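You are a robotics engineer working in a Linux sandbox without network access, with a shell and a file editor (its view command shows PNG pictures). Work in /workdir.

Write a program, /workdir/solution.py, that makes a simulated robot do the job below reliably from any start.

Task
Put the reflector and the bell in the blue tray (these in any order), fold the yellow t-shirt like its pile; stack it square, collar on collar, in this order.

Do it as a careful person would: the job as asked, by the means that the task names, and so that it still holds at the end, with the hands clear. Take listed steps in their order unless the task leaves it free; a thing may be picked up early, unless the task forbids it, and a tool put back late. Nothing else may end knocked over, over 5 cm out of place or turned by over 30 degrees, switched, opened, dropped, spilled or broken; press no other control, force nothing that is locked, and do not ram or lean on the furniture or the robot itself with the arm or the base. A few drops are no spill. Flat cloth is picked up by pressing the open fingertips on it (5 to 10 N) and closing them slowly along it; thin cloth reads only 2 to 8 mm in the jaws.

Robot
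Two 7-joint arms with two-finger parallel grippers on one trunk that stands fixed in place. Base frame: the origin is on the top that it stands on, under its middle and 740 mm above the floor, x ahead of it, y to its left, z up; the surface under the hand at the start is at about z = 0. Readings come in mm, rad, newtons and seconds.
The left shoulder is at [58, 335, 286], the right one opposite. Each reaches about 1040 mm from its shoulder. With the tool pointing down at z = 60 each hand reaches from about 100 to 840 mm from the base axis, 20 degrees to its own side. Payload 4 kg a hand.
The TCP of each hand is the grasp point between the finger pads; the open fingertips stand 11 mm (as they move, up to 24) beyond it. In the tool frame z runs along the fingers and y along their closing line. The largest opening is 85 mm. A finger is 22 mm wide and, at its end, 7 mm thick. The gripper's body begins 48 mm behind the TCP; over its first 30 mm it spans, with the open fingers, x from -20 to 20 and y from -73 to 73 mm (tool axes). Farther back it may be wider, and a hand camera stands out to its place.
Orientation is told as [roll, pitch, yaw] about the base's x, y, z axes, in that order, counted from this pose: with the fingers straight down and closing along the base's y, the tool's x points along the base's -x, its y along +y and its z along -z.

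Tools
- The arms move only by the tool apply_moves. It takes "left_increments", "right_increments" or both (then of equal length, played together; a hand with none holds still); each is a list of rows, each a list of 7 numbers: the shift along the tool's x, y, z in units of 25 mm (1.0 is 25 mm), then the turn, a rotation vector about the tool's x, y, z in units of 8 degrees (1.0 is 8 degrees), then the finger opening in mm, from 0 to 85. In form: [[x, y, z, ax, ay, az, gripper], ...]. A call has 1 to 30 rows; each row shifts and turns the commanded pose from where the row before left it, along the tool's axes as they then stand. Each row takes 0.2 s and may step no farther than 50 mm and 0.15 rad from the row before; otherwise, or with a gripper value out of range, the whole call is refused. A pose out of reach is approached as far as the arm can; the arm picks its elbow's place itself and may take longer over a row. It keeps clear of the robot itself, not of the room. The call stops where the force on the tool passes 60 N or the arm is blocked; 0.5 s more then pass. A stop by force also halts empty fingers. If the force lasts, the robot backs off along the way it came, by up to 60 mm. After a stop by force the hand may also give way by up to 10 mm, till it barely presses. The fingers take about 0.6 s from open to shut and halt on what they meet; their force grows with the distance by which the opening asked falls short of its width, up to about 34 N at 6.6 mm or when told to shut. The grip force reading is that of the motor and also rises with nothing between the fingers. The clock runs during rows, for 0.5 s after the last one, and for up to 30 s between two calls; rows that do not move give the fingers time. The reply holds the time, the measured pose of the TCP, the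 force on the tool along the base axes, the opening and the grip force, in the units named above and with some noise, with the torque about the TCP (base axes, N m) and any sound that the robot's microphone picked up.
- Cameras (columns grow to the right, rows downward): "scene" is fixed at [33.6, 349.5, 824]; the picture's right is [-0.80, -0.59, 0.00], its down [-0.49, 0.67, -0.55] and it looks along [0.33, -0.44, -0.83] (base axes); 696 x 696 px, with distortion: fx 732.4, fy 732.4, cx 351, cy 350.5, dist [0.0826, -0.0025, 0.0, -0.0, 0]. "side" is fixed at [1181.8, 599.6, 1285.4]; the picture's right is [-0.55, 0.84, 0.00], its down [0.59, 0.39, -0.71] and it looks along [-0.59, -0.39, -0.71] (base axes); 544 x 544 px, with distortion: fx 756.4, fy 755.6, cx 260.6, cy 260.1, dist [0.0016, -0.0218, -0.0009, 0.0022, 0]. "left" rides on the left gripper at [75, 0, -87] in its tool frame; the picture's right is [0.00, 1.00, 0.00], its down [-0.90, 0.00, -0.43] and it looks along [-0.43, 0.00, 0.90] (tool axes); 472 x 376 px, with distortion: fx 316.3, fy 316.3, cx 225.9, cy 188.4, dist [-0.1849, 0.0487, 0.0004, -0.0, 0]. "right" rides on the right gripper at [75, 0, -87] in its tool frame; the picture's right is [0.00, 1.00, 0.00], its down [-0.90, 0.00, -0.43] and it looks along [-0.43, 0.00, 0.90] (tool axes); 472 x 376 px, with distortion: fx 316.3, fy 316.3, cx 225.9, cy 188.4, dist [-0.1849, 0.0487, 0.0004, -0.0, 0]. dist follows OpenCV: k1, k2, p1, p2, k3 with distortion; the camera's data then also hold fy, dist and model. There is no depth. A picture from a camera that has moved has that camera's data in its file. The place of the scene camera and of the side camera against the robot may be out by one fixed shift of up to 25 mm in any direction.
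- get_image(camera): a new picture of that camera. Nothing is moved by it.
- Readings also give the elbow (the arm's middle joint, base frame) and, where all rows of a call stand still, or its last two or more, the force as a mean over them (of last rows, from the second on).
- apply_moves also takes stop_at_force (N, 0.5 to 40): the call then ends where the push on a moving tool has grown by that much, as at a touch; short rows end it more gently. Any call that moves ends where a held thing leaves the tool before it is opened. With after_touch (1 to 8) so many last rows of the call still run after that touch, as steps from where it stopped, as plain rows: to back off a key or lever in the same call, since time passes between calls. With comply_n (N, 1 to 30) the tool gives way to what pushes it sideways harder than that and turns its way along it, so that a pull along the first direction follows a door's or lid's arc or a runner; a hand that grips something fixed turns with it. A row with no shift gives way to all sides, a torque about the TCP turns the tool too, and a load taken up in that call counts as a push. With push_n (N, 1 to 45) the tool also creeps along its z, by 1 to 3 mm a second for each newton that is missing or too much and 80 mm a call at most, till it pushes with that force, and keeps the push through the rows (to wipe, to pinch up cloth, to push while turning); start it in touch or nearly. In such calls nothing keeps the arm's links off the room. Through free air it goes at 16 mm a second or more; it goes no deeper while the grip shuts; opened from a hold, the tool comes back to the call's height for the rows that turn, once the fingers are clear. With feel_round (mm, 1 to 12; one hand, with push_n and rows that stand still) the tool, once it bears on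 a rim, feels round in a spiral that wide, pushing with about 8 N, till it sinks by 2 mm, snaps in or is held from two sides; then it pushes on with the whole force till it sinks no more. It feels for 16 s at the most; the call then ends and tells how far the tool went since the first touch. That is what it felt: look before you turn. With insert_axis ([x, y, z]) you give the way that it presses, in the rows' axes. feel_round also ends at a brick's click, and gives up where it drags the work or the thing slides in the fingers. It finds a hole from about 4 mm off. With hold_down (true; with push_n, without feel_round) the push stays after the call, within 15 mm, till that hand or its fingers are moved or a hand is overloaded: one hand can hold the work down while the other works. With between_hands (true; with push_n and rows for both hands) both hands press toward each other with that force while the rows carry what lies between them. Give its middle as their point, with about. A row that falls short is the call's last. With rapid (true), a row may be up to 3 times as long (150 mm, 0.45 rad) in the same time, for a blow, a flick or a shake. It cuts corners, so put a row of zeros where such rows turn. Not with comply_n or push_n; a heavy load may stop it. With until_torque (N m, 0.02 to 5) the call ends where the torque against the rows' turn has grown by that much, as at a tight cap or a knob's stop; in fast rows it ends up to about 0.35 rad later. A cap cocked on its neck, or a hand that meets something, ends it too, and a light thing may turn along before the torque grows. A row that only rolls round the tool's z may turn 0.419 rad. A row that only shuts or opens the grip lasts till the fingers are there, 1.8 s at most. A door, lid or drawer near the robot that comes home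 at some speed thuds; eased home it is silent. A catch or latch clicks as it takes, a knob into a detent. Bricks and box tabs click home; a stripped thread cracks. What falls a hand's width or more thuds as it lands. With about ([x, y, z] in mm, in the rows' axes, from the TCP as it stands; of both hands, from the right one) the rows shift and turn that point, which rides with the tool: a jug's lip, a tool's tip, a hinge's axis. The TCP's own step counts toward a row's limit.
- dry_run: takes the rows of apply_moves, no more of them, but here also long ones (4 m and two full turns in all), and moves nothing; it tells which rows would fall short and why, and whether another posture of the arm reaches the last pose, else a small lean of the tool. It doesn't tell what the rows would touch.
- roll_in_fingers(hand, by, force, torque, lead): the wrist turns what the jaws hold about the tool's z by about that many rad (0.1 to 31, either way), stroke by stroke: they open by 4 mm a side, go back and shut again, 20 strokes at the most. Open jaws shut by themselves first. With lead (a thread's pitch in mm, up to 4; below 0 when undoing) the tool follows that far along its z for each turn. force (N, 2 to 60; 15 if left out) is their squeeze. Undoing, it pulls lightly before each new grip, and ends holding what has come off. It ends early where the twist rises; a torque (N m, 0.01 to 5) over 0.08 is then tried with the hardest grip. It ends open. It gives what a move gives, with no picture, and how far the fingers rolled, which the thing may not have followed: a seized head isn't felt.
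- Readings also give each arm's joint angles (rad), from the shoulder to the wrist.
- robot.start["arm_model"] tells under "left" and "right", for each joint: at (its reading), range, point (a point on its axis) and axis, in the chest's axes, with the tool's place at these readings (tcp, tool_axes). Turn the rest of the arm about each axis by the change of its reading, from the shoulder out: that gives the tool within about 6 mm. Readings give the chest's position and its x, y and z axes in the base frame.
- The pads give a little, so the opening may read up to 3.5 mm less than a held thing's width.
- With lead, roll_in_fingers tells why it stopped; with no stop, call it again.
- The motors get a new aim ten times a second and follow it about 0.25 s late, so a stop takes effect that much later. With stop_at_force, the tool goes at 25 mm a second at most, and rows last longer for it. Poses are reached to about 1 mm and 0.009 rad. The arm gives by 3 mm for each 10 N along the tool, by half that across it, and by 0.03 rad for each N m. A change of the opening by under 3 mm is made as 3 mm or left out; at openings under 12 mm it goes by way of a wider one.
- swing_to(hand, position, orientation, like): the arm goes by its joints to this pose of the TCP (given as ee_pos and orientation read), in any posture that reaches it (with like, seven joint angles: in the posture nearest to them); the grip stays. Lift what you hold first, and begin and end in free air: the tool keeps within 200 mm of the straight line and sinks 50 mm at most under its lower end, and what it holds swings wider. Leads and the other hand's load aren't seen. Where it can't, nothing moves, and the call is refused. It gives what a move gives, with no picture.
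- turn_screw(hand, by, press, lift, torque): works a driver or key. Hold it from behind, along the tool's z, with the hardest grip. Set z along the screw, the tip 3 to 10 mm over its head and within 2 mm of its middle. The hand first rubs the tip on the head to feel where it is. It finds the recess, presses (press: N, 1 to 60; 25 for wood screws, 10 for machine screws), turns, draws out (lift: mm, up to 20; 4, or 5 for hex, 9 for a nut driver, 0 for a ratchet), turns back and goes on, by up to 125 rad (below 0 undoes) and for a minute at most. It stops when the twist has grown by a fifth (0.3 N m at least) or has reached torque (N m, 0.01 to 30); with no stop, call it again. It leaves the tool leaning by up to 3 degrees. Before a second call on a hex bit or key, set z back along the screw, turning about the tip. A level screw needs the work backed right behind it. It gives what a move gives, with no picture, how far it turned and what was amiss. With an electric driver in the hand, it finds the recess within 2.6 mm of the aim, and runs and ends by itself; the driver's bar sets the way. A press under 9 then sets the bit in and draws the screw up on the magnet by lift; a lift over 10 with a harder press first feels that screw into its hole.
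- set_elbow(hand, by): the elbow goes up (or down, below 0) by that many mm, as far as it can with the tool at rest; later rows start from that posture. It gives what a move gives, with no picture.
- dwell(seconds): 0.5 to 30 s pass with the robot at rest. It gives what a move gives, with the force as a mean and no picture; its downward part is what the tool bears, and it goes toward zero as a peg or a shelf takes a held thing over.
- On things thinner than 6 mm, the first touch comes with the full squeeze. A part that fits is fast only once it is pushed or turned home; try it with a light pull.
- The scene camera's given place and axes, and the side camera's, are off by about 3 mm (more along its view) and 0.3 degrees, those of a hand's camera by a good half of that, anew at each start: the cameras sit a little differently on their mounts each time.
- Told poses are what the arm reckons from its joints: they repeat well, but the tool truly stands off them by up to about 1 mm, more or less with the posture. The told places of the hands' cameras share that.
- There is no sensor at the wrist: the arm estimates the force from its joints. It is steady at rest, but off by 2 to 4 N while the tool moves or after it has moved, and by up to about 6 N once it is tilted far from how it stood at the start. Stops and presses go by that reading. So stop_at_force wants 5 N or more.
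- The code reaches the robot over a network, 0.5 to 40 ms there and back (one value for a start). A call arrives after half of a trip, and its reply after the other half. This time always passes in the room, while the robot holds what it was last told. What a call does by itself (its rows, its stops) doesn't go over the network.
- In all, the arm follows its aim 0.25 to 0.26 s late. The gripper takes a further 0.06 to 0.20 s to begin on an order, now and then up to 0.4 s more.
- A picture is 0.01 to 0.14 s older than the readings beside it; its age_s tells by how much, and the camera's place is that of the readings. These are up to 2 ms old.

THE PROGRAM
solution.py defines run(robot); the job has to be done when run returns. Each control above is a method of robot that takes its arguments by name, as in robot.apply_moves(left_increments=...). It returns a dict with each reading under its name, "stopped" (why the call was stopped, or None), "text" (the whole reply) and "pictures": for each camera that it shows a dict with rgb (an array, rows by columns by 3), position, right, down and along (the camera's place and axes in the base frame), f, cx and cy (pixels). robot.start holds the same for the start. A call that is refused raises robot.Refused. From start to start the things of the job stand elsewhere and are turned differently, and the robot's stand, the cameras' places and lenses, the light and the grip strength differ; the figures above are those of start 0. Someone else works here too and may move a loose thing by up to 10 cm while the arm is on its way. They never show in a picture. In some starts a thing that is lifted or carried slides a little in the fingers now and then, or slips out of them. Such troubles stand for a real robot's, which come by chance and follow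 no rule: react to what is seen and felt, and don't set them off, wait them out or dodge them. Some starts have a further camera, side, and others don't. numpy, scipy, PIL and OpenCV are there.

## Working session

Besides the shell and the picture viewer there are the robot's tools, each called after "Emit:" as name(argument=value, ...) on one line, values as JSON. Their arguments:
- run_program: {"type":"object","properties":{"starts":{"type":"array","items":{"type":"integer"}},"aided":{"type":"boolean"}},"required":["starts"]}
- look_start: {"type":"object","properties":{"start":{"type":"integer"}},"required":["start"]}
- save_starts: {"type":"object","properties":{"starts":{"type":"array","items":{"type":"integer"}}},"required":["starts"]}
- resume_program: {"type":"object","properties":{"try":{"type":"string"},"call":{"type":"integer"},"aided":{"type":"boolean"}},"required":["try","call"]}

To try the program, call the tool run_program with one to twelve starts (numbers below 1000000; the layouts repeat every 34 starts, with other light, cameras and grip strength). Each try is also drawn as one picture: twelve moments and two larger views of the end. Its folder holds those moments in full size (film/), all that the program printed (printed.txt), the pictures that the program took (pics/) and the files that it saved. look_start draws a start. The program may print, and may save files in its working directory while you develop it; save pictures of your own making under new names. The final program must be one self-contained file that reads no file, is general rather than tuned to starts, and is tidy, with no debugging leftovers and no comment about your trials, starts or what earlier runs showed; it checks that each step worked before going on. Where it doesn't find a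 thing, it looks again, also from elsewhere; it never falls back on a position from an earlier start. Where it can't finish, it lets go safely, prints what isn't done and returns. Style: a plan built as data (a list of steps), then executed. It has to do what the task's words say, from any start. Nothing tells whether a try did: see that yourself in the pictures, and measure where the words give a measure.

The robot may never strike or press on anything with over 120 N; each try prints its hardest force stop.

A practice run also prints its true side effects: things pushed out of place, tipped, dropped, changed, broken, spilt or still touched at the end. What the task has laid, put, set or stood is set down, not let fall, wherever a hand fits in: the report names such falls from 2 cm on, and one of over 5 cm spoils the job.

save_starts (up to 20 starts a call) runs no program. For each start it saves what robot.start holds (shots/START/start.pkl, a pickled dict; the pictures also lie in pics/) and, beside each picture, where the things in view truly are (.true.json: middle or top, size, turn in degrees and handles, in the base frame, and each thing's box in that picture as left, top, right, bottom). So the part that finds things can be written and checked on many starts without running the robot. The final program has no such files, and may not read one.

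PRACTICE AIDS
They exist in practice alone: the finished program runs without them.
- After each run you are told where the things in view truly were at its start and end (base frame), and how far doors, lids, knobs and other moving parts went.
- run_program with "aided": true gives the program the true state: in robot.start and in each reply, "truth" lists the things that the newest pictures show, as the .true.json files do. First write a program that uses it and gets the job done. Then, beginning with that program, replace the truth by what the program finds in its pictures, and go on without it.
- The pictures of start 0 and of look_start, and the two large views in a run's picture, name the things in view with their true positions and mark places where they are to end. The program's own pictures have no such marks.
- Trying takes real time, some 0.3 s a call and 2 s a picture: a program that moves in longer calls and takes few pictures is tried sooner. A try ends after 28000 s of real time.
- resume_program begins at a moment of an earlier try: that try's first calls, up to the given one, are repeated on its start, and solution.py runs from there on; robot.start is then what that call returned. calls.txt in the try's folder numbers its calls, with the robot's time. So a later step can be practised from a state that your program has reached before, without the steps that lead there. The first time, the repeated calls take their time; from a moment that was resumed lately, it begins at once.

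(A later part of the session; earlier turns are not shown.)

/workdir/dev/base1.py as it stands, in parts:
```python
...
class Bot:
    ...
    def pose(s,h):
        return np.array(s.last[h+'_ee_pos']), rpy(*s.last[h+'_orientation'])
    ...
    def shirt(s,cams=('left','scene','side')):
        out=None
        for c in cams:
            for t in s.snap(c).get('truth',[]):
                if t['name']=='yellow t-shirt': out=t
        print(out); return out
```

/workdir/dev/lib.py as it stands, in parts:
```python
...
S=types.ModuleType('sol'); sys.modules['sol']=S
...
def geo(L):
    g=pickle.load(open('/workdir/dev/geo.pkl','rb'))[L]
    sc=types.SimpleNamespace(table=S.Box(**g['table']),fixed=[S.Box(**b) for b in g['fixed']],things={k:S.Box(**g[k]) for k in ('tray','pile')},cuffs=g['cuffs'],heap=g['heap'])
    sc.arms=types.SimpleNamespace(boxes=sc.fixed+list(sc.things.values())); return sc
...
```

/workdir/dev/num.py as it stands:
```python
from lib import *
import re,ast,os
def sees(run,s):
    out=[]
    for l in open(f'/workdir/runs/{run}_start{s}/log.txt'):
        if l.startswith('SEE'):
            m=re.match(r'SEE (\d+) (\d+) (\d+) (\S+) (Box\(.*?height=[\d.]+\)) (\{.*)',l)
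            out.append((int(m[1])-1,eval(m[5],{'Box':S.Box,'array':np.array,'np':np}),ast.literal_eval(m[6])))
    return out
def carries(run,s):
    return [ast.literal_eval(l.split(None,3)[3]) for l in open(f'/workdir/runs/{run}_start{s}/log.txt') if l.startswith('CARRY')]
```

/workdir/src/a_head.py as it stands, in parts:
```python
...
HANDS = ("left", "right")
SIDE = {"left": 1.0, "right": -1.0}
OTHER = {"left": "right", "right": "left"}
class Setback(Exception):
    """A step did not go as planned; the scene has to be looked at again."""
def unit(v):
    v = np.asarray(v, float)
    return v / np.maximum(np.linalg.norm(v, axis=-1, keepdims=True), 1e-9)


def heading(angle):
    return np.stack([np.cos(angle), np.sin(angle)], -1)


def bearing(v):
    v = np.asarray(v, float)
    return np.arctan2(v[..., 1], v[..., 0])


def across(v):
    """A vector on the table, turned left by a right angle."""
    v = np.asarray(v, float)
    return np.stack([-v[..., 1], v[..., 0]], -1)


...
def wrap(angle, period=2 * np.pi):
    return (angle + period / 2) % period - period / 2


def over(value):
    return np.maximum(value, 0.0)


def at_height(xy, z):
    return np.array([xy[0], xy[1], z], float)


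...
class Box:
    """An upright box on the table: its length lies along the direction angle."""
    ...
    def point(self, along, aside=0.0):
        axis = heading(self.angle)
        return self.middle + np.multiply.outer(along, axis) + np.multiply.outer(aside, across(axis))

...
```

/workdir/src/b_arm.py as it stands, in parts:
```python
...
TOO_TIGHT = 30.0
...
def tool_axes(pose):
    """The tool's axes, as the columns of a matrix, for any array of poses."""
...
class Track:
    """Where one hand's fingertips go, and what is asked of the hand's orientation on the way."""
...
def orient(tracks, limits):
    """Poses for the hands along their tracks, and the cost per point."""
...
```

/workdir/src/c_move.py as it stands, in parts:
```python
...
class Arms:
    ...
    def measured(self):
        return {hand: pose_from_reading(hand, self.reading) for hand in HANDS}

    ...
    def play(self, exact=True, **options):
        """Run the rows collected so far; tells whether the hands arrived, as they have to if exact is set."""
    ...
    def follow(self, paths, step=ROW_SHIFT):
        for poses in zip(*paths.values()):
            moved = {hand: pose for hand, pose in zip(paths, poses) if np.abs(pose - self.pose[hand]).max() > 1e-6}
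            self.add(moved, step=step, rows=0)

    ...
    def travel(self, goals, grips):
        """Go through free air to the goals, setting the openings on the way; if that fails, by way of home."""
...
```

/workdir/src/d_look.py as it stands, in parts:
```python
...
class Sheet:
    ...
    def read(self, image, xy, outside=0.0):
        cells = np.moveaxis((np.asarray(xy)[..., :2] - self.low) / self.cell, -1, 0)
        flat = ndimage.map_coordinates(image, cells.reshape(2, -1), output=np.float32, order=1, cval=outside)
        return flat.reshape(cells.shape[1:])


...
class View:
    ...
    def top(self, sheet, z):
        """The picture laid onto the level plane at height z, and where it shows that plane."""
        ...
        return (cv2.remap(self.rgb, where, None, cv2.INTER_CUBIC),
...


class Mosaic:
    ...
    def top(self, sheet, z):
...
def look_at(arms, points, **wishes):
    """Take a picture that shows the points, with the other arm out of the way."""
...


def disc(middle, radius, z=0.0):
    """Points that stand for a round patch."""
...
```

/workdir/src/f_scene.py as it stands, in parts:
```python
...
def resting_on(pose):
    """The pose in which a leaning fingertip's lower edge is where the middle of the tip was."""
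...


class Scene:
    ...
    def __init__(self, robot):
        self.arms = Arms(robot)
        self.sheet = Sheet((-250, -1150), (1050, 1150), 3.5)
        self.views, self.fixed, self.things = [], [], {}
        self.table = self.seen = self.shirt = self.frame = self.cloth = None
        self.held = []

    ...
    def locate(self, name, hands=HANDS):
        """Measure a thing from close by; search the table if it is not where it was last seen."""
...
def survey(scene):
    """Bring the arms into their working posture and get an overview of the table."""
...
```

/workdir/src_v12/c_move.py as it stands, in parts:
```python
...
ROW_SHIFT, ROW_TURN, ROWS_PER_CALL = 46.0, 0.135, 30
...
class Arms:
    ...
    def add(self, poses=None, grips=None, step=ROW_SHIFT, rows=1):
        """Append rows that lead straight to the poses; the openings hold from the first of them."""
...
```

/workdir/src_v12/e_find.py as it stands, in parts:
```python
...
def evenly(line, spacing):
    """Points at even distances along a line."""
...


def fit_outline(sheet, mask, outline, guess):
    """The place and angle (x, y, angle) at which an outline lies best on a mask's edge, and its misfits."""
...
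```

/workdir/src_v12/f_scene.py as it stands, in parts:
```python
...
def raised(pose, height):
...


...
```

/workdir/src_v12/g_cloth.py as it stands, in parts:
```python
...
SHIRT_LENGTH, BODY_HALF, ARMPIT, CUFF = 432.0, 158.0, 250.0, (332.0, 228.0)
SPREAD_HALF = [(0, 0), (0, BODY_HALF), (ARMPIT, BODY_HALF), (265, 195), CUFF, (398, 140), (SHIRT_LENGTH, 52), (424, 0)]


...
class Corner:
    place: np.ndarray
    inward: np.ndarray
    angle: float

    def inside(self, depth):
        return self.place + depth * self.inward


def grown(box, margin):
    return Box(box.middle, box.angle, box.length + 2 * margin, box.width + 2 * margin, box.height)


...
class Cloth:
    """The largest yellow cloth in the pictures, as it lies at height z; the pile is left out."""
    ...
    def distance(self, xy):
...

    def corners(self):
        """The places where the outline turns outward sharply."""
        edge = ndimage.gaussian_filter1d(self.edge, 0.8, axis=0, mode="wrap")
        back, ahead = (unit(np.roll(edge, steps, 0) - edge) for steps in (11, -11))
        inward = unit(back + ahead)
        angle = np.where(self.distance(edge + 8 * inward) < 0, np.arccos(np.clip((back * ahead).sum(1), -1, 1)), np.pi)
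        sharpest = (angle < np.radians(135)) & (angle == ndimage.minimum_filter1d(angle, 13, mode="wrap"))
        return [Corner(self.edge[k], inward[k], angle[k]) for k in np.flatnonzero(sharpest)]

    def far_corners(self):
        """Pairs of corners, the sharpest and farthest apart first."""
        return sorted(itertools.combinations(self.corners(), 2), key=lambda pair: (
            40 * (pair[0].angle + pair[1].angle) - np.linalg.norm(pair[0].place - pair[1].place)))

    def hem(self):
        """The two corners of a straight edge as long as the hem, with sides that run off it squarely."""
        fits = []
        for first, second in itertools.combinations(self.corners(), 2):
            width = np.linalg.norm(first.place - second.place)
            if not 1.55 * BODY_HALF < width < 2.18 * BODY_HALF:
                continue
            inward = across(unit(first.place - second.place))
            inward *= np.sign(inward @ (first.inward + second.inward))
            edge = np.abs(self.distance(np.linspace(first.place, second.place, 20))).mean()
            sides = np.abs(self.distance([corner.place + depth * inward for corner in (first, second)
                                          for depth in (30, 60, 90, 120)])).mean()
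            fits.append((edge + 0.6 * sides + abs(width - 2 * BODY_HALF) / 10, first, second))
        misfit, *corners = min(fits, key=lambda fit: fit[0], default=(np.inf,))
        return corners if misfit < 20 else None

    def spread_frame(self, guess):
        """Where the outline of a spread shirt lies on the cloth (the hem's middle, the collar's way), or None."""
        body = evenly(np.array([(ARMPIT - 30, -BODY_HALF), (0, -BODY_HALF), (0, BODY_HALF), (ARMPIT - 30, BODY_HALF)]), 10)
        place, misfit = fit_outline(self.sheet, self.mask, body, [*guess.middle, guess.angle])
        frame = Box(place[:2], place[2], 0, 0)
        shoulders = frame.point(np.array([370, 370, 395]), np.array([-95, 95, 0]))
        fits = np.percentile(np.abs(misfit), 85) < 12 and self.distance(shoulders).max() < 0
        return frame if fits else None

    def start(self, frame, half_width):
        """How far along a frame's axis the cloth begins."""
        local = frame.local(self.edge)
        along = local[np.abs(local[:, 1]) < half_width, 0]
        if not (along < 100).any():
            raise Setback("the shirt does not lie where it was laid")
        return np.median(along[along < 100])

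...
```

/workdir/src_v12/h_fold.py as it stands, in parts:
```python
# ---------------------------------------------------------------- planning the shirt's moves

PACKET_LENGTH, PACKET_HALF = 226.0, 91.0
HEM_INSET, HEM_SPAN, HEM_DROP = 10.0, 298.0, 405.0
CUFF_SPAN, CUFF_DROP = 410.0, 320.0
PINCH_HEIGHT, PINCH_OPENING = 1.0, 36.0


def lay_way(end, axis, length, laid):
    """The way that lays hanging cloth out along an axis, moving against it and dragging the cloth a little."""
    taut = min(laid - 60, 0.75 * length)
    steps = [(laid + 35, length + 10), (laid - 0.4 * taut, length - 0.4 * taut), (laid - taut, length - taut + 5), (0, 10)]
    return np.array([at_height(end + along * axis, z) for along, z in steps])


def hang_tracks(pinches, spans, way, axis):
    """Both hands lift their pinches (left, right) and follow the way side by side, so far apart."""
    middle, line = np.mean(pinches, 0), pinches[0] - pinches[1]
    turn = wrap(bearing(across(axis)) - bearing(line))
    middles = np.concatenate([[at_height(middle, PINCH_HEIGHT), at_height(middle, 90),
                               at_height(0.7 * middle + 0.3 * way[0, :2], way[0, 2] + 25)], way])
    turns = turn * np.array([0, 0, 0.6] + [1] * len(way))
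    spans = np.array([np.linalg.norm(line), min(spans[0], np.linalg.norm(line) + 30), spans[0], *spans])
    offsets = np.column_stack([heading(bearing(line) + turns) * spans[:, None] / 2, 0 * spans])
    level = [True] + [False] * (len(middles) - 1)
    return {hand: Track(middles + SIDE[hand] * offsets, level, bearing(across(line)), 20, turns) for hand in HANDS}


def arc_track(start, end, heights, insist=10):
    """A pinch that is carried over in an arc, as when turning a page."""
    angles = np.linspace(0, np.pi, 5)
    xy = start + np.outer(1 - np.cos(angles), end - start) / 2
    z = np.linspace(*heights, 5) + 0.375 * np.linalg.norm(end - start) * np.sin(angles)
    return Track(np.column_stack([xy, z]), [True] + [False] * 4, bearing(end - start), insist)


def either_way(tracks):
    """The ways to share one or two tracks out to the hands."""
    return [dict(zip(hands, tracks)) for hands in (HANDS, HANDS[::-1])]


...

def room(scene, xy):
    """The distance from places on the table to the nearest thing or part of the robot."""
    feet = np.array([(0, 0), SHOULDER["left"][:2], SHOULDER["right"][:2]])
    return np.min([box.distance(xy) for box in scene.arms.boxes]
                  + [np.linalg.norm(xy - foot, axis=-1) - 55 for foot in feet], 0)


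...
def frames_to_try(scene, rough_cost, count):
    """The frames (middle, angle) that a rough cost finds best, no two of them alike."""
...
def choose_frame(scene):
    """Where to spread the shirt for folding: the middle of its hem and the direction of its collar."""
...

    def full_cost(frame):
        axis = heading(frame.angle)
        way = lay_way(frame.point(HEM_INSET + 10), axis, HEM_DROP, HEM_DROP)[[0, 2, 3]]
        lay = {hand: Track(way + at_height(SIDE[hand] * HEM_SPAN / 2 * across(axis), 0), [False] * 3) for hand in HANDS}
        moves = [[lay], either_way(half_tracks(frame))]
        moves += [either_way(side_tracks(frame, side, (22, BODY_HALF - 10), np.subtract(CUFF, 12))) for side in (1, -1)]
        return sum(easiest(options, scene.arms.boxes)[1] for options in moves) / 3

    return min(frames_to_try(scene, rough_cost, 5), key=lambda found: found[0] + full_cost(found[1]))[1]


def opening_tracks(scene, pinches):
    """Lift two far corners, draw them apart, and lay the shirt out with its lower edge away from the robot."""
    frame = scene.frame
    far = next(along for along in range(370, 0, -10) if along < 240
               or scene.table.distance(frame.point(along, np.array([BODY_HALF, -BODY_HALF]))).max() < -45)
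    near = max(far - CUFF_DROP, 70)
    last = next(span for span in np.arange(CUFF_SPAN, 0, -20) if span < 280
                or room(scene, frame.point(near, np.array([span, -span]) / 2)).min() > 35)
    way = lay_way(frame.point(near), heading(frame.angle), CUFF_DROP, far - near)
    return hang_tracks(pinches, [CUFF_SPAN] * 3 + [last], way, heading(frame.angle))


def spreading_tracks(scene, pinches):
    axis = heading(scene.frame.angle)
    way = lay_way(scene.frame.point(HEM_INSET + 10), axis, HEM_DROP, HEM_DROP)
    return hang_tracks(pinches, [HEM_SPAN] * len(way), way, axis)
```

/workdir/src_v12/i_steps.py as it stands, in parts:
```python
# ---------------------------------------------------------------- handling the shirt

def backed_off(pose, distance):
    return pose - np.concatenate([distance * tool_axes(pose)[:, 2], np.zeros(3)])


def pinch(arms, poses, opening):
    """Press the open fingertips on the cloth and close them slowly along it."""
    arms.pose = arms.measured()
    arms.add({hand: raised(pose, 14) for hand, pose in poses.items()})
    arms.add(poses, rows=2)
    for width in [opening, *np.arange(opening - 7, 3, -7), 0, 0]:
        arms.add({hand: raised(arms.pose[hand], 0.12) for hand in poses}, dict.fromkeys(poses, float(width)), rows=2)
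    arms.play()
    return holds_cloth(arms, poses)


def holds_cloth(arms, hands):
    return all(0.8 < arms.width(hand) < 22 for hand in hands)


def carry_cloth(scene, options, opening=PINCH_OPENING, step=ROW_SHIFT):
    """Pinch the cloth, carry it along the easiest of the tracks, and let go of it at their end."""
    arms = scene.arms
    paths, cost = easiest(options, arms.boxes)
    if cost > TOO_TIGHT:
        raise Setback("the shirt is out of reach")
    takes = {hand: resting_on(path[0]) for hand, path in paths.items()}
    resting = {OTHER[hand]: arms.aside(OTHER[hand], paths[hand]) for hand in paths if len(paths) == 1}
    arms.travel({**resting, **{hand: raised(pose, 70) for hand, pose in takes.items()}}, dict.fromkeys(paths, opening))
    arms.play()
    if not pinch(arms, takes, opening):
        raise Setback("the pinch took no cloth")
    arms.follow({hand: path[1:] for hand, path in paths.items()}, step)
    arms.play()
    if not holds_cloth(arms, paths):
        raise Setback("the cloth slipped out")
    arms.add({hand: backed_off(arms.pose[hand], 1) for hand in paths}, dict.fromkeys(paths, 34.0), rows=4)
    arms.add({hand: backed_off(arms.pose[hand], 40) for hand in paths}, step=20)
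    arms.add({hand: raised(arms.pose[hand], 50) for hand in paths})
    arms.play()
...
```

View /workdir/view/m.jpg

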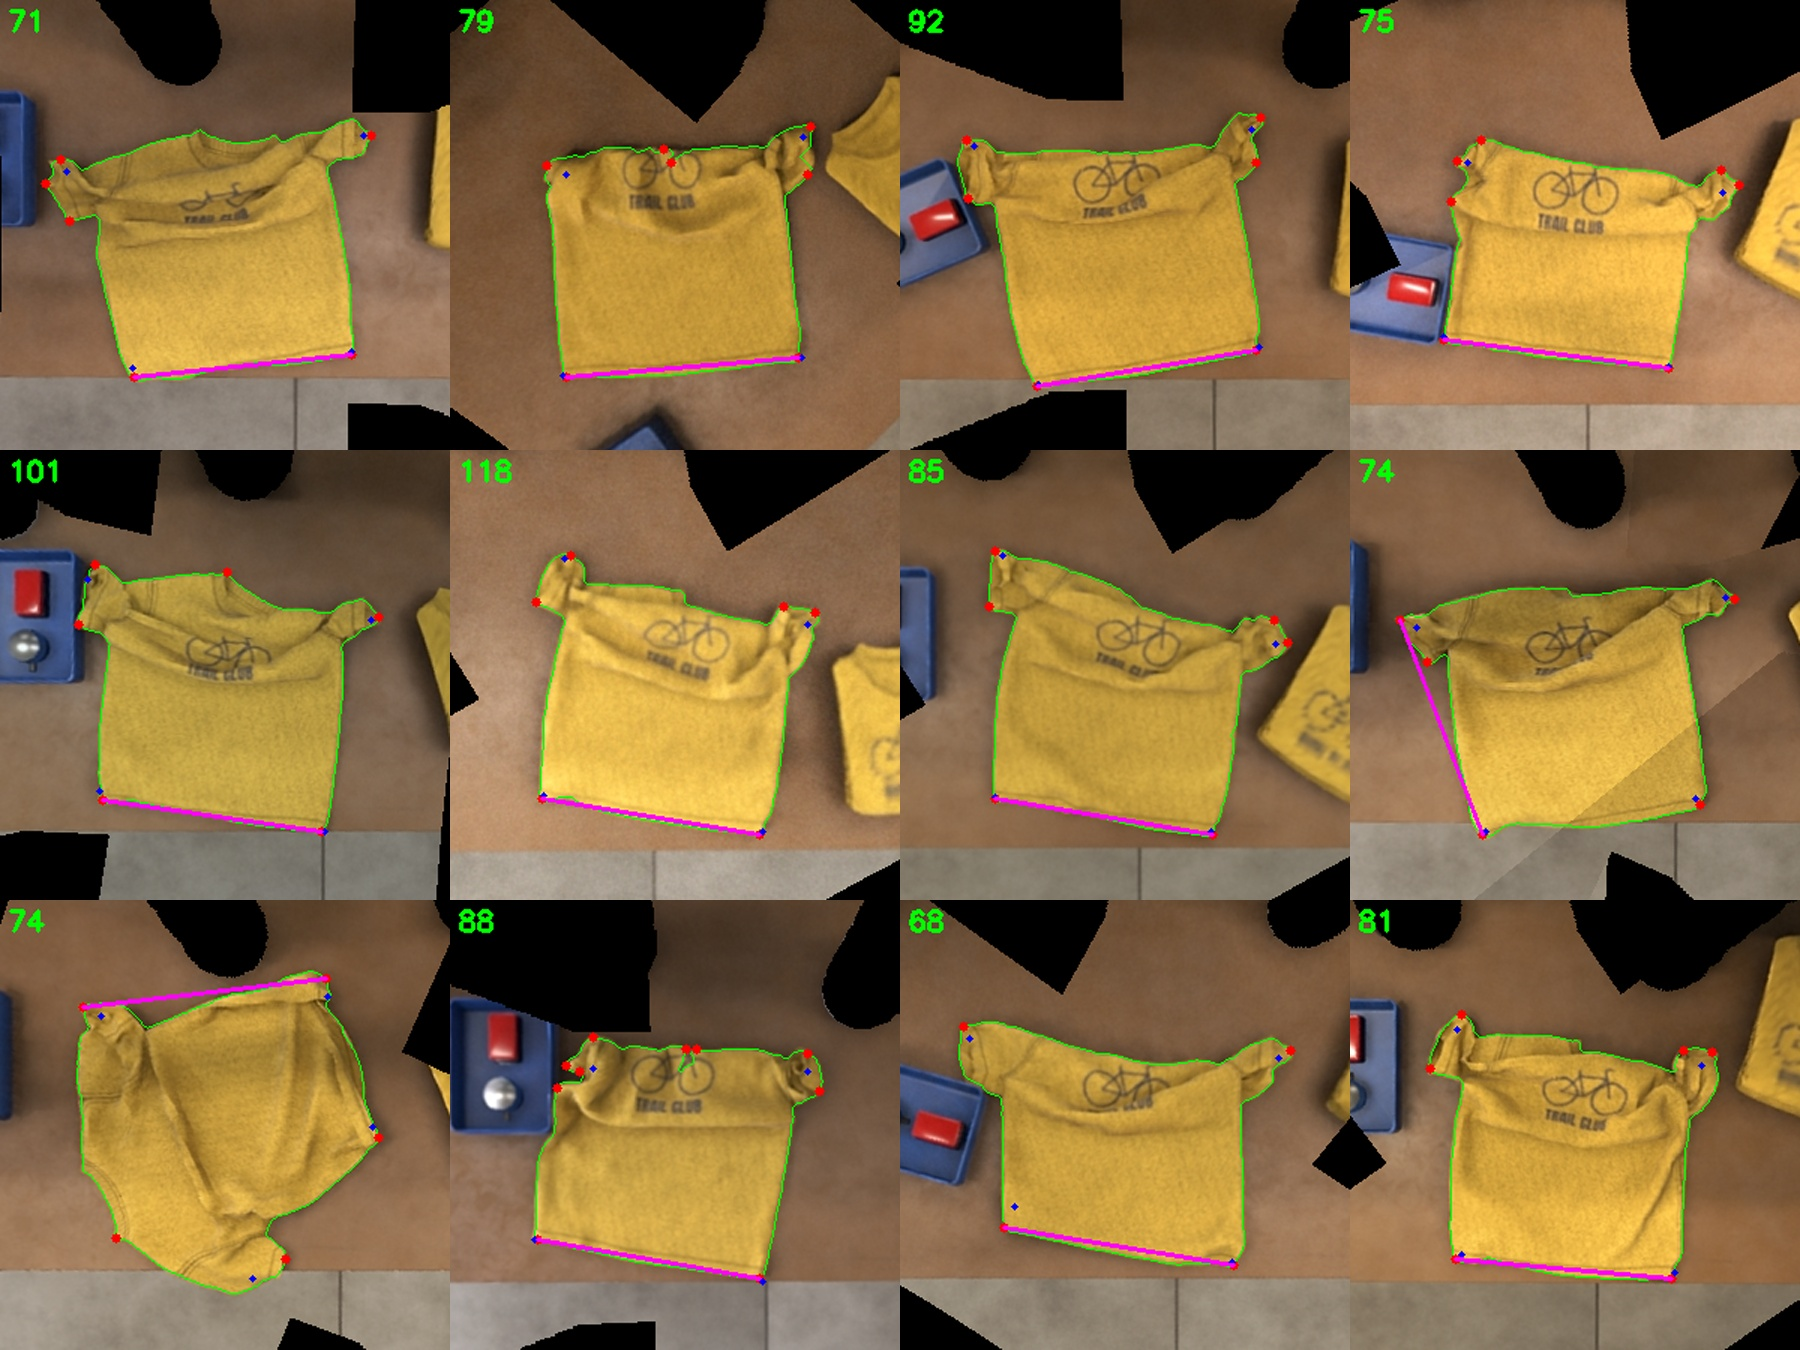

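```bash
cd /workdir; python3 - <<'E'
p='src/g_cloth.py'; s=open(p).read()
s=s.replace('''SPREAD_HALF = [(0, 0), (0, BODY_HALF), (ARMPIT, BODY_HALF), (265, 195), CUFF, (398, 140), (SHIRT_LENGTH, 52), (424, 0)]
''','''SHIRT_AREA = 145000.0
''')
s=s.replace('''    angle: float

    def inside''','''    angle: float        # between the edges right at the corner
    wide_angle: float   # between the edges a hand's width away

    def inside''')
a=s.index('    def corners(self)'); b=s.index('    def start(self')
s=s[:a]+'''    def corners(self):
        """The places where the outline turns outward sharply."""
        edge = ndimage.gaussian_filter1d(self.edge, 0.8, axis=0, mode="wrap")
        back, ahead, far_back, far_ahead = (unit(np.roll(edge, steps, 0) - edge) for steps in (11, -11, 35, -35))
        inward = unit(back + ahead)
        angle, wide = (np.arccos(np.clip((a * b).sum(1), -1, 1)) for a, b in ((back, ahead), (far_back, far_ahead)))
        angle = np.where(self.distance(edge + 8 * inward) < 0, angle, np.pi)
        sharpest = (angle < np.radians(135)) & (angle == ndimage.minimum_filter1d(angle, 13, mode="wrap"))
        return [Corner(self.edge[k], inward[k], angle[k], wide[k]) for k in np.flatnonzero(sharpest)]

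    def far_corners(self, held):
        """Pairs of corners, the sharpest and farthest apart first; those just held come late."""
        return sorted(itertools.combinations(self.corners(), 2), key=lambda pair: (
            40 * (pair[0].angle + pair[1].angle) - np.linalg.norm(pair[0].place - pair[1].place)
            + 170 * count_near(pair, held)))

    def hem(self, held):
        """Two square corners with a straight edge as long as the hem between them, or None."""
        fits = []
        for pair in itertools.combinations(self.corners(), 2):
            width = np.linalg.norm(pair[0].place - pair[1].place)
            bulge = np.abs(self.distance(np.linspace(pair[0].place, pair[1].place, 20))).max()
            skew = sum(abs(angle - np.pi / 2) for corner in pair for angle in (corner.angle, corner.wide_angle))
            misfit = bulge + 15 * skew + over(2 * BODY_HALF - width) / 6 + over(width - 2 * BODY_HALF - 10)
            fits.append((misfit + 5 * count_near(pair, held) ** 2, pair))
        misfit, pair = min(fits, key=lambda fit: fit[0], default=(np.inf, None))
        self.hem_misfit = sorted(round(fit[0]) for fit in fits)[:3]
        return pair if misfit < 60 and self.area > 0.5 * SHIRT_AREA else None

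    def spread_frame(self, guess, table):
        """Where a flat shirt lies near a guess (the hem's middle, the collar's way), or None."""
        body = evenly(np.array([(ARMPIT - 50, -BODY_HALF), (0, -BODY_HALF), (0, BODY_HALF), (ARMPIT - 50, BODY_HALF)]), 10)
        place, misfit = fit_outline(self.sheet, self.mask, body, [*guess.middle, guess.angle])
        frame = Box(place[:2], place[2], 0, 0)
        shoulders = frame.point(np.array([340, 340, 375]), np.array([-95, 95, 0]))
        covered = (self.distance(shoulders) < 0) | (table.distance(shoulders) > 0)
        near = np.linalg.norm(frame.middle - guess.middle) < 70 and abs(frame.angle - guess.angle) < 0.25
        return frame if near and covered.all() and np.percentile(np.abs(misfit), 85) < 14 else None

    def shows_print(self):
        return self.printed.sum() * self.sheet.cell ** 2 > 500

'''+s[b:]
s=s.replace('''def grown(''','''def count_near(corners, places):
    return sum(any(np.linalg.norm(corner.place - place) < 60 for place in places) for corner in corners)


def grown(''')
a=s.index('    def start(self')
s=s[:a]+'''    def ends(self, frame, half_width):
        """Between which distances along a frame's axis the cloth lies."""
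        along, aside = frame.local(self.edge).T
        along = along[np.abs(aside) < half_width]
        if len(along) < 10:
            raise Setback("the shirt does not lie where it was laid")
        return np.median(along[along < (along.min() + along.max()) / 2]), along.max()

    def sides(self, frame, low, high):
        """For each side of a frame's axis (1 is its left), how far out the cloth ends between two distances along it."""
        along, aside = frame.local(self.sheet.xy[self.mask]).T
        bands = [aside[np.abs(along - middle) < 3] for middle in np.linspace(low, high, 5)]
        if not all(len(band) for band in bands):
            raise Setback("the shirt does not lie where it was laid")
        return {side: np.median([(side * band).max() for band in bands]) for side in (1, -1)}
'''
open(p,'w').write(s)

p='src/h_fold.py'; s=open(p).read()
a=s.index('def room(')
s='''# ---------------------------------------------------------------- planning the shirt's moves

# The folded shirt is a little narrower at the hem, so that the lower half stays hidden under the chest.
PACKET_LENGTH, HEM_HALF, SHOULDER_HALF = 232.0, 82.0, 93.0
EDGE_INSET, CORNER_INSET, HEM_STRETCH, HEM_DROP = 3.0, 8.0, 10.0, 420.0
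CUFF_SPAN, CUFF_DROP = 415.0, 345.0
PINCH_HEIGHT, PINCH_OPENING = 1.0, 36.0
PACKET_INSET, PACKET_OPENING = 20.0, 56.0


def lay_way(end, axis, length, laid):
    """The way that lays hanging cloth out along an axis, moving against it and dragging the cloth a little."""
    taut = min(laid - 60, 0.75 * length)
    steps = [(laid + 35, length + 10), (laid - 0.4 * taut, length - 0.4 * taut), (laid - taut, length - taut + 5),
             (6, 16), (0, 10)]
    return np.array([at_height(end + along * axis, z) for along, z in steps])


def hang_tracks(pinches, span, last_span, way, axis):
    """Both hands lift their pinches (left, right), draw them apart, and follow the way side by side."""
    middle, line = np.mean(pinches, 0), pinches[0] - pinches[1]
    turn = wrap(bearing(across(axis)) - bearing(line))
    rise = ((0, PINCH_HEIGHT), (0, 90), (0.15, 220), (0.15, 225), (0.4, way[0, 2] + 25))
    middles = np.concatenate([[at_height(middle + share * (way[0, :2] - middle), z) for share, z in rise], way])
    turns = turn * np.array([0, 0, 0.4, 0.4, 0.7] + [1] * len(way))
    first = np.linalg.norm(line)
    spans = np.array([first, first, min(first + 20, span), *[span] * len(way), last_span, last_span])
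    offsets = np.column_stack([heading(bearing(line) + turns) * spans[:, None] / 2, 0 * spans])
    return {hand: Track(middles + SIDE[hand] * offsets, bearing(across(line)), 20, 8, turns) for hand in HANDS}


def arc_track(start, end, height, insist):
    """A pinch that is carried over in an arc, as when turning a page."""
    angles = np.linspace(0, np.pi, 5)
    xy = start + np.outer(1 - np.cos(angles), end - start) / 2
    z = np.linspace(PINCH_HEIGHT, height, 5) + 0.375 * np.linalg.norm(end - start) * np.sin(angles)
    return Track(np.column_stack([xy, z]), bearing(end - start), insist, 25)


def either_way(tracks):
    """The ways to share one or two tracks out to the hands."""
    return [dict(zip(hands, tracks)) for hands in (HANDS, HANDS[::-1])]


def easiest(options, limits):
    return min((orient(tracks, limits) for tracks in options), key=lambda result: result[1])


def side_track(frame, side, along, aside, line):
    """The arc that mirrors a place on one side of the shirt in a line along it."""
    return arc_track(frame.point(along, side * aside), frame.point(along, side * (2 * line - aside)), 12, 10)


def hem_track(frame, side, start, edge):
    return side_track(frame, side, start + 15, edge - EDGE_INSET, HEM_HALF + 8)


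def sleeve_track(frame, side, along, aside):
    """A sleeve that does not lie stretched out has slack, and so is drawn farther over."""
    return side_track(frame, side, along, aside, SHOULDER_HALF + 12 - np.clip(CUFF[1] - aside, 0, 45) / 4)


def half_tracks(frame, length, half_width):
    """The arcs that bring the hem of the narrow strip up toward the shoulders; the pinches take up some cloth."""
    end = 2 * (length - PACKET_LENGTH - 20) - 6
    return [arc_track(frame.point(6, aside), frame.point(end, aside), 22, 20)
            for aside in (half_width - 20, 20 - half_width)]


def stack_track(packet, pile):
    """From the packet's fold end up, and over to the pile, where it is drawn out with its front on top."""
    fold = -packet.length / 2
    lifts = [at_height(packet.point(fold + along), z) for along, z in ((PACKET_INSET, 4), (50, 110), (150, 260))]
    end = fold + PACKET_INSET + 6
    lay = [at_height(pile.point(end + before), pile.height + z)
           for before, z in ((255, 245), (255, 185), (175, 155), (95, 115), (35, 65), (0, 14))]
    turn = wrap(pile.angle + np.pi - packet.angle)
    leans = np.outer([0] * len(lifts) + [0.75] * (len(lay) - 1) + [0.5], heading(pile.angle))
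    return Track(np.array(lifts + lay), packet.angle, 200, 1e4, turn * np.repeat([0, 1], [len(lifts), len(lay)]), leans)


'''+s[a:]
s=s.replace('for box in scene.arms.boxes]','for box in scene.arms.limits.boxes]')
a=s.index('    def full_cost')
s=s[:a]+'''    def full_cost(frame):
        axis = heading(frame.angle)
        way = lay_way(frame.point(15), axis, HEM_DROP, HEM_DROP)[[0, 2, 4]]
        lay = {hand: Track(way + at_height(SIDE[hand] * BODY_HALF * across(axis), 0), frame.angle, 20, 8, level=0)
               for hand in HANDS}
        moves = [[lay], either_way(half_tracks(frame, SHIRT_LENGTH, HEM_HALF))]
        moves += [either_way([hem_track(frame, side, 0, BODY_HALF), sleeve_track(frame, side, *np.subtract(CUFF, 12))])
                  for side in (1, -1)]
        return sum(easiest(options, scene.arms.limits)[1] for options in moves) / 3

    return min(frames_to_try(scene, rough_cost, 5), key=lambda found: found[0] + full_cost(found[1]))[1]


def opening_tracks(scene, pinches):
    """Lift two far corners, draw them apart, and lay the shirt out with its lower edge away from the robot."""
    frame = scene.place
    far = next(along for along in range(390, 0, -10) if along < 240
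               or scene.table.distance(frame.point(along, np.array([BODY_HALF, -BODY_HALF]))).max() < -55)
    near = max(far - CUFF_DROP, 50)
    last = next(span for span in np.arange(CUFF_SPAN, 0, -20) if span < 280
                or room(scene, frame.point(near, np.array([span, -span]) / 2)).min() > 35)
    way = lay_way(frame.point(near), heading(frame.angle), CUFF_DROP, far - near)
    return hang_tracks(pinches, CUFF_SPAN, last, way, heading(frame.angle))


def spreading_tracks(scene, pinches):
    """Hang the shirt by its hem, held taut so that it does not roll over, and lay it out in its place."""
    axis, span = heading(scene.place.angle), 2 * (BODY_HALF - CORNER_INSET)
    way = lay_way(scene.place.point(15), axis, HEM_DROP, HEM_DROP)
    tracks = hang_tracks(pinches, span + HEM_STRETCH, span + HEM_STRETCH, way, axis)
    for hand, track in tracks.items():
        track.points[-1, :2] -= SIDE[hand] * (HEM_STRETCH - 4) / 2 * across(axis)
    return tracks


def crosswise_tracks(scene, pinches, side):
    """Hang the shirt by its hem and set it down with the hem turned by a right angle."""
    axis, span = side * across(heading(scene.place.angle)), 2 * (BODY_HALF - CORNER_INSET)
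    way = lay_way(scene.place.point(185) - 70 * axis, axis, HEM_DROP, 130)
    return hang_tracks(pinches, span, span, way, axis)
'''
open(p,'w').write(s)

p='src/f_scene.py'; s=open(p).read()
s=s.replace('self.shirt = self.frame = self.cloth = None','self.shirt = self.place = self.frame = self.cloth = None')
open(p,'w').write(s)

open('src/i_steps.py','w').write('''# ---------------------------------------------------------------- handling the shirt

def backed_off(pose, distance):
    return pose - np.concatenate([distance * tool_axes(pose)[:, 2], np.zeros(3)])


def holding(arms, hands):
    return [hand for hand in hands if 0.8 < arms.width(hand) < 22]


def work_fingers(arms, hands, openings):
    """Append rows that set the openings in turn; the hands sway by a hair, so that no row waits for the fingers."""
    poses = {hand: arms.pose[hand] for hand in hands}
    for opening, sway in itertools.product(openings, (1.2, 0.0)):
        arms.add({hand: pose + [*(sway * heading(pose[3])), 0, 0, 0, 0] for hand, pose in poses.items()},
                 dict.fromkeys(hands, float(opening)))


def pinch(arms, poses, opening):
    """Press the open fingertips on the cloth and close them slowly along it; ease off if they stick."""
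    arms.pose = arms.measured()
    arms.add({hand: raised(pose, 14) for hand, pose in poses.items()})
    arms.add(poses, rows=2)
    work_fingers(arms, poses, [*np.arange(opening, 12, -7), 0])
    arms.play()
    for _ in range(3):
        stuck = [hand for hand in poses if arms.width(hand) > 14]
        if stuck:
            arms.add({hand: raised(arms.pose[hand], 2) for hand in stuck}, rows=3)
            arms.play()
    return len(holding(arms, poses)) == len(poses)


def release(arms, hands):
    work_fingers(arms, hands, [34, 34])
    arms.add({hand: backed_off(arms.pose[hand], 40) for hand in hands}, step=20)
    arms.add({hand: raised(arms.pose[hand], 50) for hand in hands})
    arms.play()


def follow_holding(arms, paths, step):
    """Follow paths that begin where the hands are; if the cloth slips out of one, go to their nearer end."""
    arms.follow(paths, step)
    if arms.play(exact=False) and len(holding(arms, paths)) == len(paths):
        return True
    off = sum(np.linalg.norm(path[:, :3] - arms.pose[hand][:3], axis=1) for hand, path in paths.items())
    reached = off.argmin()
    if holding(arms, paths):
        arms.follow({hand: path[reached::-1] if 2 * reached < len(off) - 1 else path[reached:]
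                     for hand, path in paths.items()}, step)
        arms.play()
    return False


def draw_apart(arms, paths, step):
    """Lift the cloth and widen the hands' distance until it is taut; returns the rest of the paths, no wider."""
    spans = np.linalg.norm(paths["left"][:, :2] - paths["right"][:, :2], axis=1)
    if spans[3] - spans[2] < 15:
        return paths
    if not follow_holding(arms, {hand: path[:3] for hand, path in paths.items()}, step):
        return None
    arms.add({hand: path[3] for hand, path in paths.items()})
    taut = not arms.play(exact=False, stop_at_force=7)
    span = np.linalg.norm(arms.pose["left"][:2] - arms.pose["right"][:2]) - 12 if taut else np.inf
    narrower = np.zeros_like(paths["left"])
    narrower[:, :2] = over(spans - span)[:, None] / 2 * unit(paths["left"][:, :2] - paths["right"][:, :2])
    return {hand: (path - SIDE[hand] * narrower)[3:] for hand, path in paths.items()}


def carry_cloth(scene, options, opening=PINCH_OPENING, step=ROW_SHIFT, hang=False):
    """Pinch the cloth, carry it along the easiest of the tracks and let go; tells whether it came along."""
    arms = scene.arms
    paths, cost = easiest(options, arms.limits)
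    if cost > TOO_TIGHT:
        raise Setback("the shirt is out of reach")
    for path in paths.values():
        path[0] = resting_on(path[0])
    resting = {OTHER[hand]: arms.aside(OTHER[hand], paths[hand]) for hand in paths if len(paths) == 1}
    arms.travel({**resting, **{hand: raised(path[0], 70) for hand, path in paths.items()}}, dict.fromkeys(paths, opening))
    carried = pinch(arms, {hand: path[0] for hand, path in paths.items()}, opening)
    if carried:
        rest = draw_apart(arms, paths, step) if hang else paths
        carried = rest is not None and follow_holding(arms, rest, step)
        scene.held = [arms.pose[hand][:2] for hand in paths]
    release(arms, paths)
    return carried


def see_shirt(scene, z=4.0):
    """Look at the shirt where it is expected, and from elsewhere until all of its outline has been seen."""
    views, problem = [], Setback("the shirt is not in sight")
    for _ in range(5):
        if scene.shirt is None:
            survey(scene)
            continue
        outline = grown(scene.shirt, 25).corners()
        points = evenly(np.concatenate([outline, outline[:1]]), 90)
        points = scene.shirt.middle + 0.9 * (points - scene.shirt.middle)
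        try:
            views.append(look_at(scene.arms, np.column_stack([points, 0 * points[:, 0]]), nearest=400, avoid=views))
            cloth = Cloth(views, scene.shirt.middle, z, scene.things["pile"])
        except Setback as setback:
            scene.shirt, problem = None, setback
            continue
        scene.shirt = cloth.box
        if cloth.hidden < 10 or len(views) > 2:
            scene.cloth = cloth
            return cloth
    raise problem


def expect(scene, frame, low, high, half_width):
    scene.shirt = Box(frame.point((low + high) / 2), frame.angle, high - low, 2 * half_width, 110.0)


def within_reach(scene, cloth, wished, depth=2.0):
    """The place on the cloth nearest to a wished one where the fingers find table and room."""
    places = cloth.sheet.xy[cloth.distances < -depth]
    places = places[(scene.table.distance(places) < -12) & (room(scene, places) > 20)]
    if not len(places):
        raise Setback("the shirt cannot be reached")
    nearest = places[np.linalg.norm(places - wished, axis=1).argmin()]
    return wished if np.linalg.norm(nearest - wished) < cloth.sheet.cell else nearest


def hem_pinches(scene, cloth, corners):
    """Where to take the hem by two corners, in their order."""
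    line = unit(corners[0].place - corners[1].place)
    inward = across(line) * np.sign(across(line) @ (corners[0].inward + corners[1].inward))
    return [within_reach(scene, cloth, corner.place + EDGE_INSET * inward - sign * CORNER_INSET * line)
            for corner, sign in zip(corners, (1, -1))]


def left_first(scene, corners):
    return sorted(corners, key=lambda corner: -scene.place.local(corner.place)[1])


def turn_over(scene, cloth, hem):
    """Swap the hands on the hem, by way of setting it down crosswise, and spread the shirt on its other face."""
    pinches = hem_pinches(scene, cloth, left_first(scene, hem))
    if carry_cloth(scene, [crosswise_tracks(scene, pinches, side) for side in (1, -1)], hang=True):
        expect(scene, scene.place, 20, 350, 170)
        cloth = see_shirt(scene)
        swapped = [min(cloth.corners(), key=lambda corner: np.linalg.norm(corner.place - xy)) for xy in scene.held[::-1]]
        if count_near(swapped, scene.held) == 2:
            carry_cloth(scene, [spreading_tracks(scene, hem_pinches(scene, cloth, swapped))], hang=True)


def spread_shirt(scene):
    """Lay the shirt out flat, front down: first by two far corners, to free the hem, then by the hem."""
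    scene.place = scene.place or choose_frame(scene)
    for _ in range(9):
        cloth = see_shirt(scene)
        scene.frame = cloth.spread_frame(scene.place, scene.table)
        if scene.frame and not cloth.shows_print():
            return
        hem = cloth.hem([] if scene.frame else scene.held)
        if hem and scene.frame:
            turn_over(scene, cloth, hem)
        elif hem:
            carry_cloth(scene, [spreading_tracks(scene, hem_pinches(scene, cloth, left_first(scene, hem)))], hang=True)
        else:
            corners = sorted(cloth.far_corners(scene.held)[0], key=lambda corner: -corner.place[1])
            pinches = [within_reach(scene, cloth, corner.inside(14)) for corner in corners]
            carry_cloth(scene, [opening_tracks(scene, pinches)], hang=True)
        expect(scene, scene.place, 0, SHIRT_LENGTH if hem else 390, CUFF[1])
    raise Setback("the shirt does not lie flat")


def sleeve_pinch(scene, side):
    """The place (along, aside) nearest to the tip of a sleeve that sticks out, or None."""
    places = scene.cloth.sheet.xy[scene.cloth.distances < -9]
    local = scene.frame.local(places) * [1, side]
    free = ((scene.table.distance(places) < -16) & (room(scene, places) > 38)
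            & (local[:, 0] > 250) & (local[:, 1] > SHOULDER_HALF + 22))
    return local[free][(local[free] @ [0.7, 1.0]).argmax()] if free.any() else None


def fold_side(scene, side):
    """Fold one side of the shirt, with its sleeve, over onto the back; again, if a part stays out."""
    frame = scene.frame
    for _ in range(4):
        edge, sleeve = scene.cloth.sides(frame, 20, 60)[side], sleeve_pinch(scene, side)
        tracks = [] if sleeve is None else [sleeve_track(frame, side, *sleeve)]
        if edge > HEM_HALF + 35:
            tracks.append(hem_track(frame, side, scene.cloth.ends(frame, 70)[0], edge))
        if not tracks:
            return
        carry_cloth(scene, either_way(tracks), step=35)
        see_shirt(scene, 7.0)
    raise Setback("the shirt's side does not stay folded")


def collar_end(scene, frame):
    """How far along the frame the collar ends; where it hangs over the table's edge, a part is out of sight."""
    end = scene.cloth.ends(frame, 75)[1]
    return max(end, SHIRT_LENGTH - 10) if scene.table.distance(frame.point(end)) > 5 else end


def fold_half(scene):
    """Bring the hem up toward the shoulders."""
    frame, cloth = scene.frame, scene.cloth
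    low, high = cloth.sides(frame, 25, 90), cloth.sides(frame, 290, 350)
    hem, chest = (frame.point(along, (sides[1] - sides[-1]) / 2)
                  for along, sides in ((cloth.ends(frame, 50)[0], low), (320, high)))
    scene.frame = frame = Box(hem, bearing(chest - hem), 0, 0)
    length = collar_end(scene, frame)
    carry_cloth(scene, either_way(half_tracks(frame, length, (low[1] + low[-1]) / 2)), 40.0)
    expect(scene, frame, length - PACKET_LENGTH - 20, length + 20, SHOULDER_HALF + 20)
    see_shirt(scene, 14.0)


def stack(scene):
    """Turn the packet over onto the pile, collar on collar."""
    frame, cloth = scene.frame, scene.cloth
    fold, end = cloth.ends(frame, 50)[0], collar_end(scene, frame)
    aside = frame.local(cloth.sheet.xy[cloth.mask])[:, 1].mean()
    packet = Box(frame.point((fold + end) / 2, aside), frame.angle, end - fold, 2 * SHOULDER_HALF)
    pile = scene.locate("pile")
    carry_cloth(scene, either_way([stack_track(packet, pile)]), PACKET_OPENING, step=35)
    look_at(scene.arms, disc(pile.middle, 170), nearest=400)
''')
E
cat > dev/t.py <<'E'
from num import *
import time
for s in (71,79,92,75,101,118,85,74,88,68,81):
    V=views('012',s); E=sees('012',s); C=carries('012',s); sc=geo(s%34); pile=sc.things['pile']; out=[]
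    for k in range(3):
        T=E[k][2]; K=S.Cloth(V[(E[k-1][0]+1 if k else E[0][0]):E[k][0]+1],np.array(T['centre'][:2]),4,pile)
        held=[np.array(p[6:8]) for p in C[k-1].values()] if k else []
        h=K.hem(held); ok=h and S.count_near(h,[np.array(c[:2]) for c in T['own_corners'][:2]])
        out.append((round(K.area/1000),K.hem_misfit,ok,bool(K.spread_frame(E[k][1],sc.table)),int(K.printed.sum()*4)))
    print(s,out)
E
OMP_NUM_THREADS=1 python3 dev/t.py | sed 's/np.int64//g'
```

```text
71 [(32, [69, 70, 73], None, False, 128), (104, [30, 44, 70], 2, True, 1340), (137, [57, 58, 65], 0, True, 0)]
79 [(31, [69, 71, 73], None, False, 220), (98, [21, 27, 48], 2, False, 1396), (141, [40, 49, 66], 0, True, 16)]
92 [(32, [71, 71, 72], None, False, 68), (103, [29, 55, 58], 2, False, 1892), (137, [42, 55, 55], 2, True, 0)]
75 [(31, [68, 69, 69], None, False, 32), (85, [15, 39, 46], 2, False, 2296), (138, [51, 64, 75], 2, True, 0)]
101 [(31, [66, 68, 72], None, False, 136), (101, [19, 32, 54], 2, False, 2340), (133, [36, 61, 65], 2, True, 0)]
118 [(32, [72, 73, 73], None, False, 388), (98, [22, 36, 42], 2, False, 2076), (138, [61, 65, 68], None, True, 0)]
85 [(31, [67, 70, 71], None, False, 72), (101, [22, 43, 53], 2, False, 1536), (143, [54, 59, 74], 2, True, 0)]
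74 [(31, [69, 69, 73], None, False, 304), (105, [32, 54, 63], 2, True, 1472), (120, [53, 62, 62], 2, False, 20)]
88 [(32, [71, 71, 76], None, False, 720), (93, [23, 47, 51], 2, False, 2000), (132, [39, 58, 64], 2, True, 0)]
68 [(32, [68, 69, 72], None, False, 304), (95, [30, 60, 67], 2, False, 1524), (124, [46, 61, 63], 2, True, 0)]
81 [(32, [69, 69, 71], None, False, 124), (99, [30, 43, 48], 2, False, 1584), (139, [56, 61, 68], 2, True, 0)]
```

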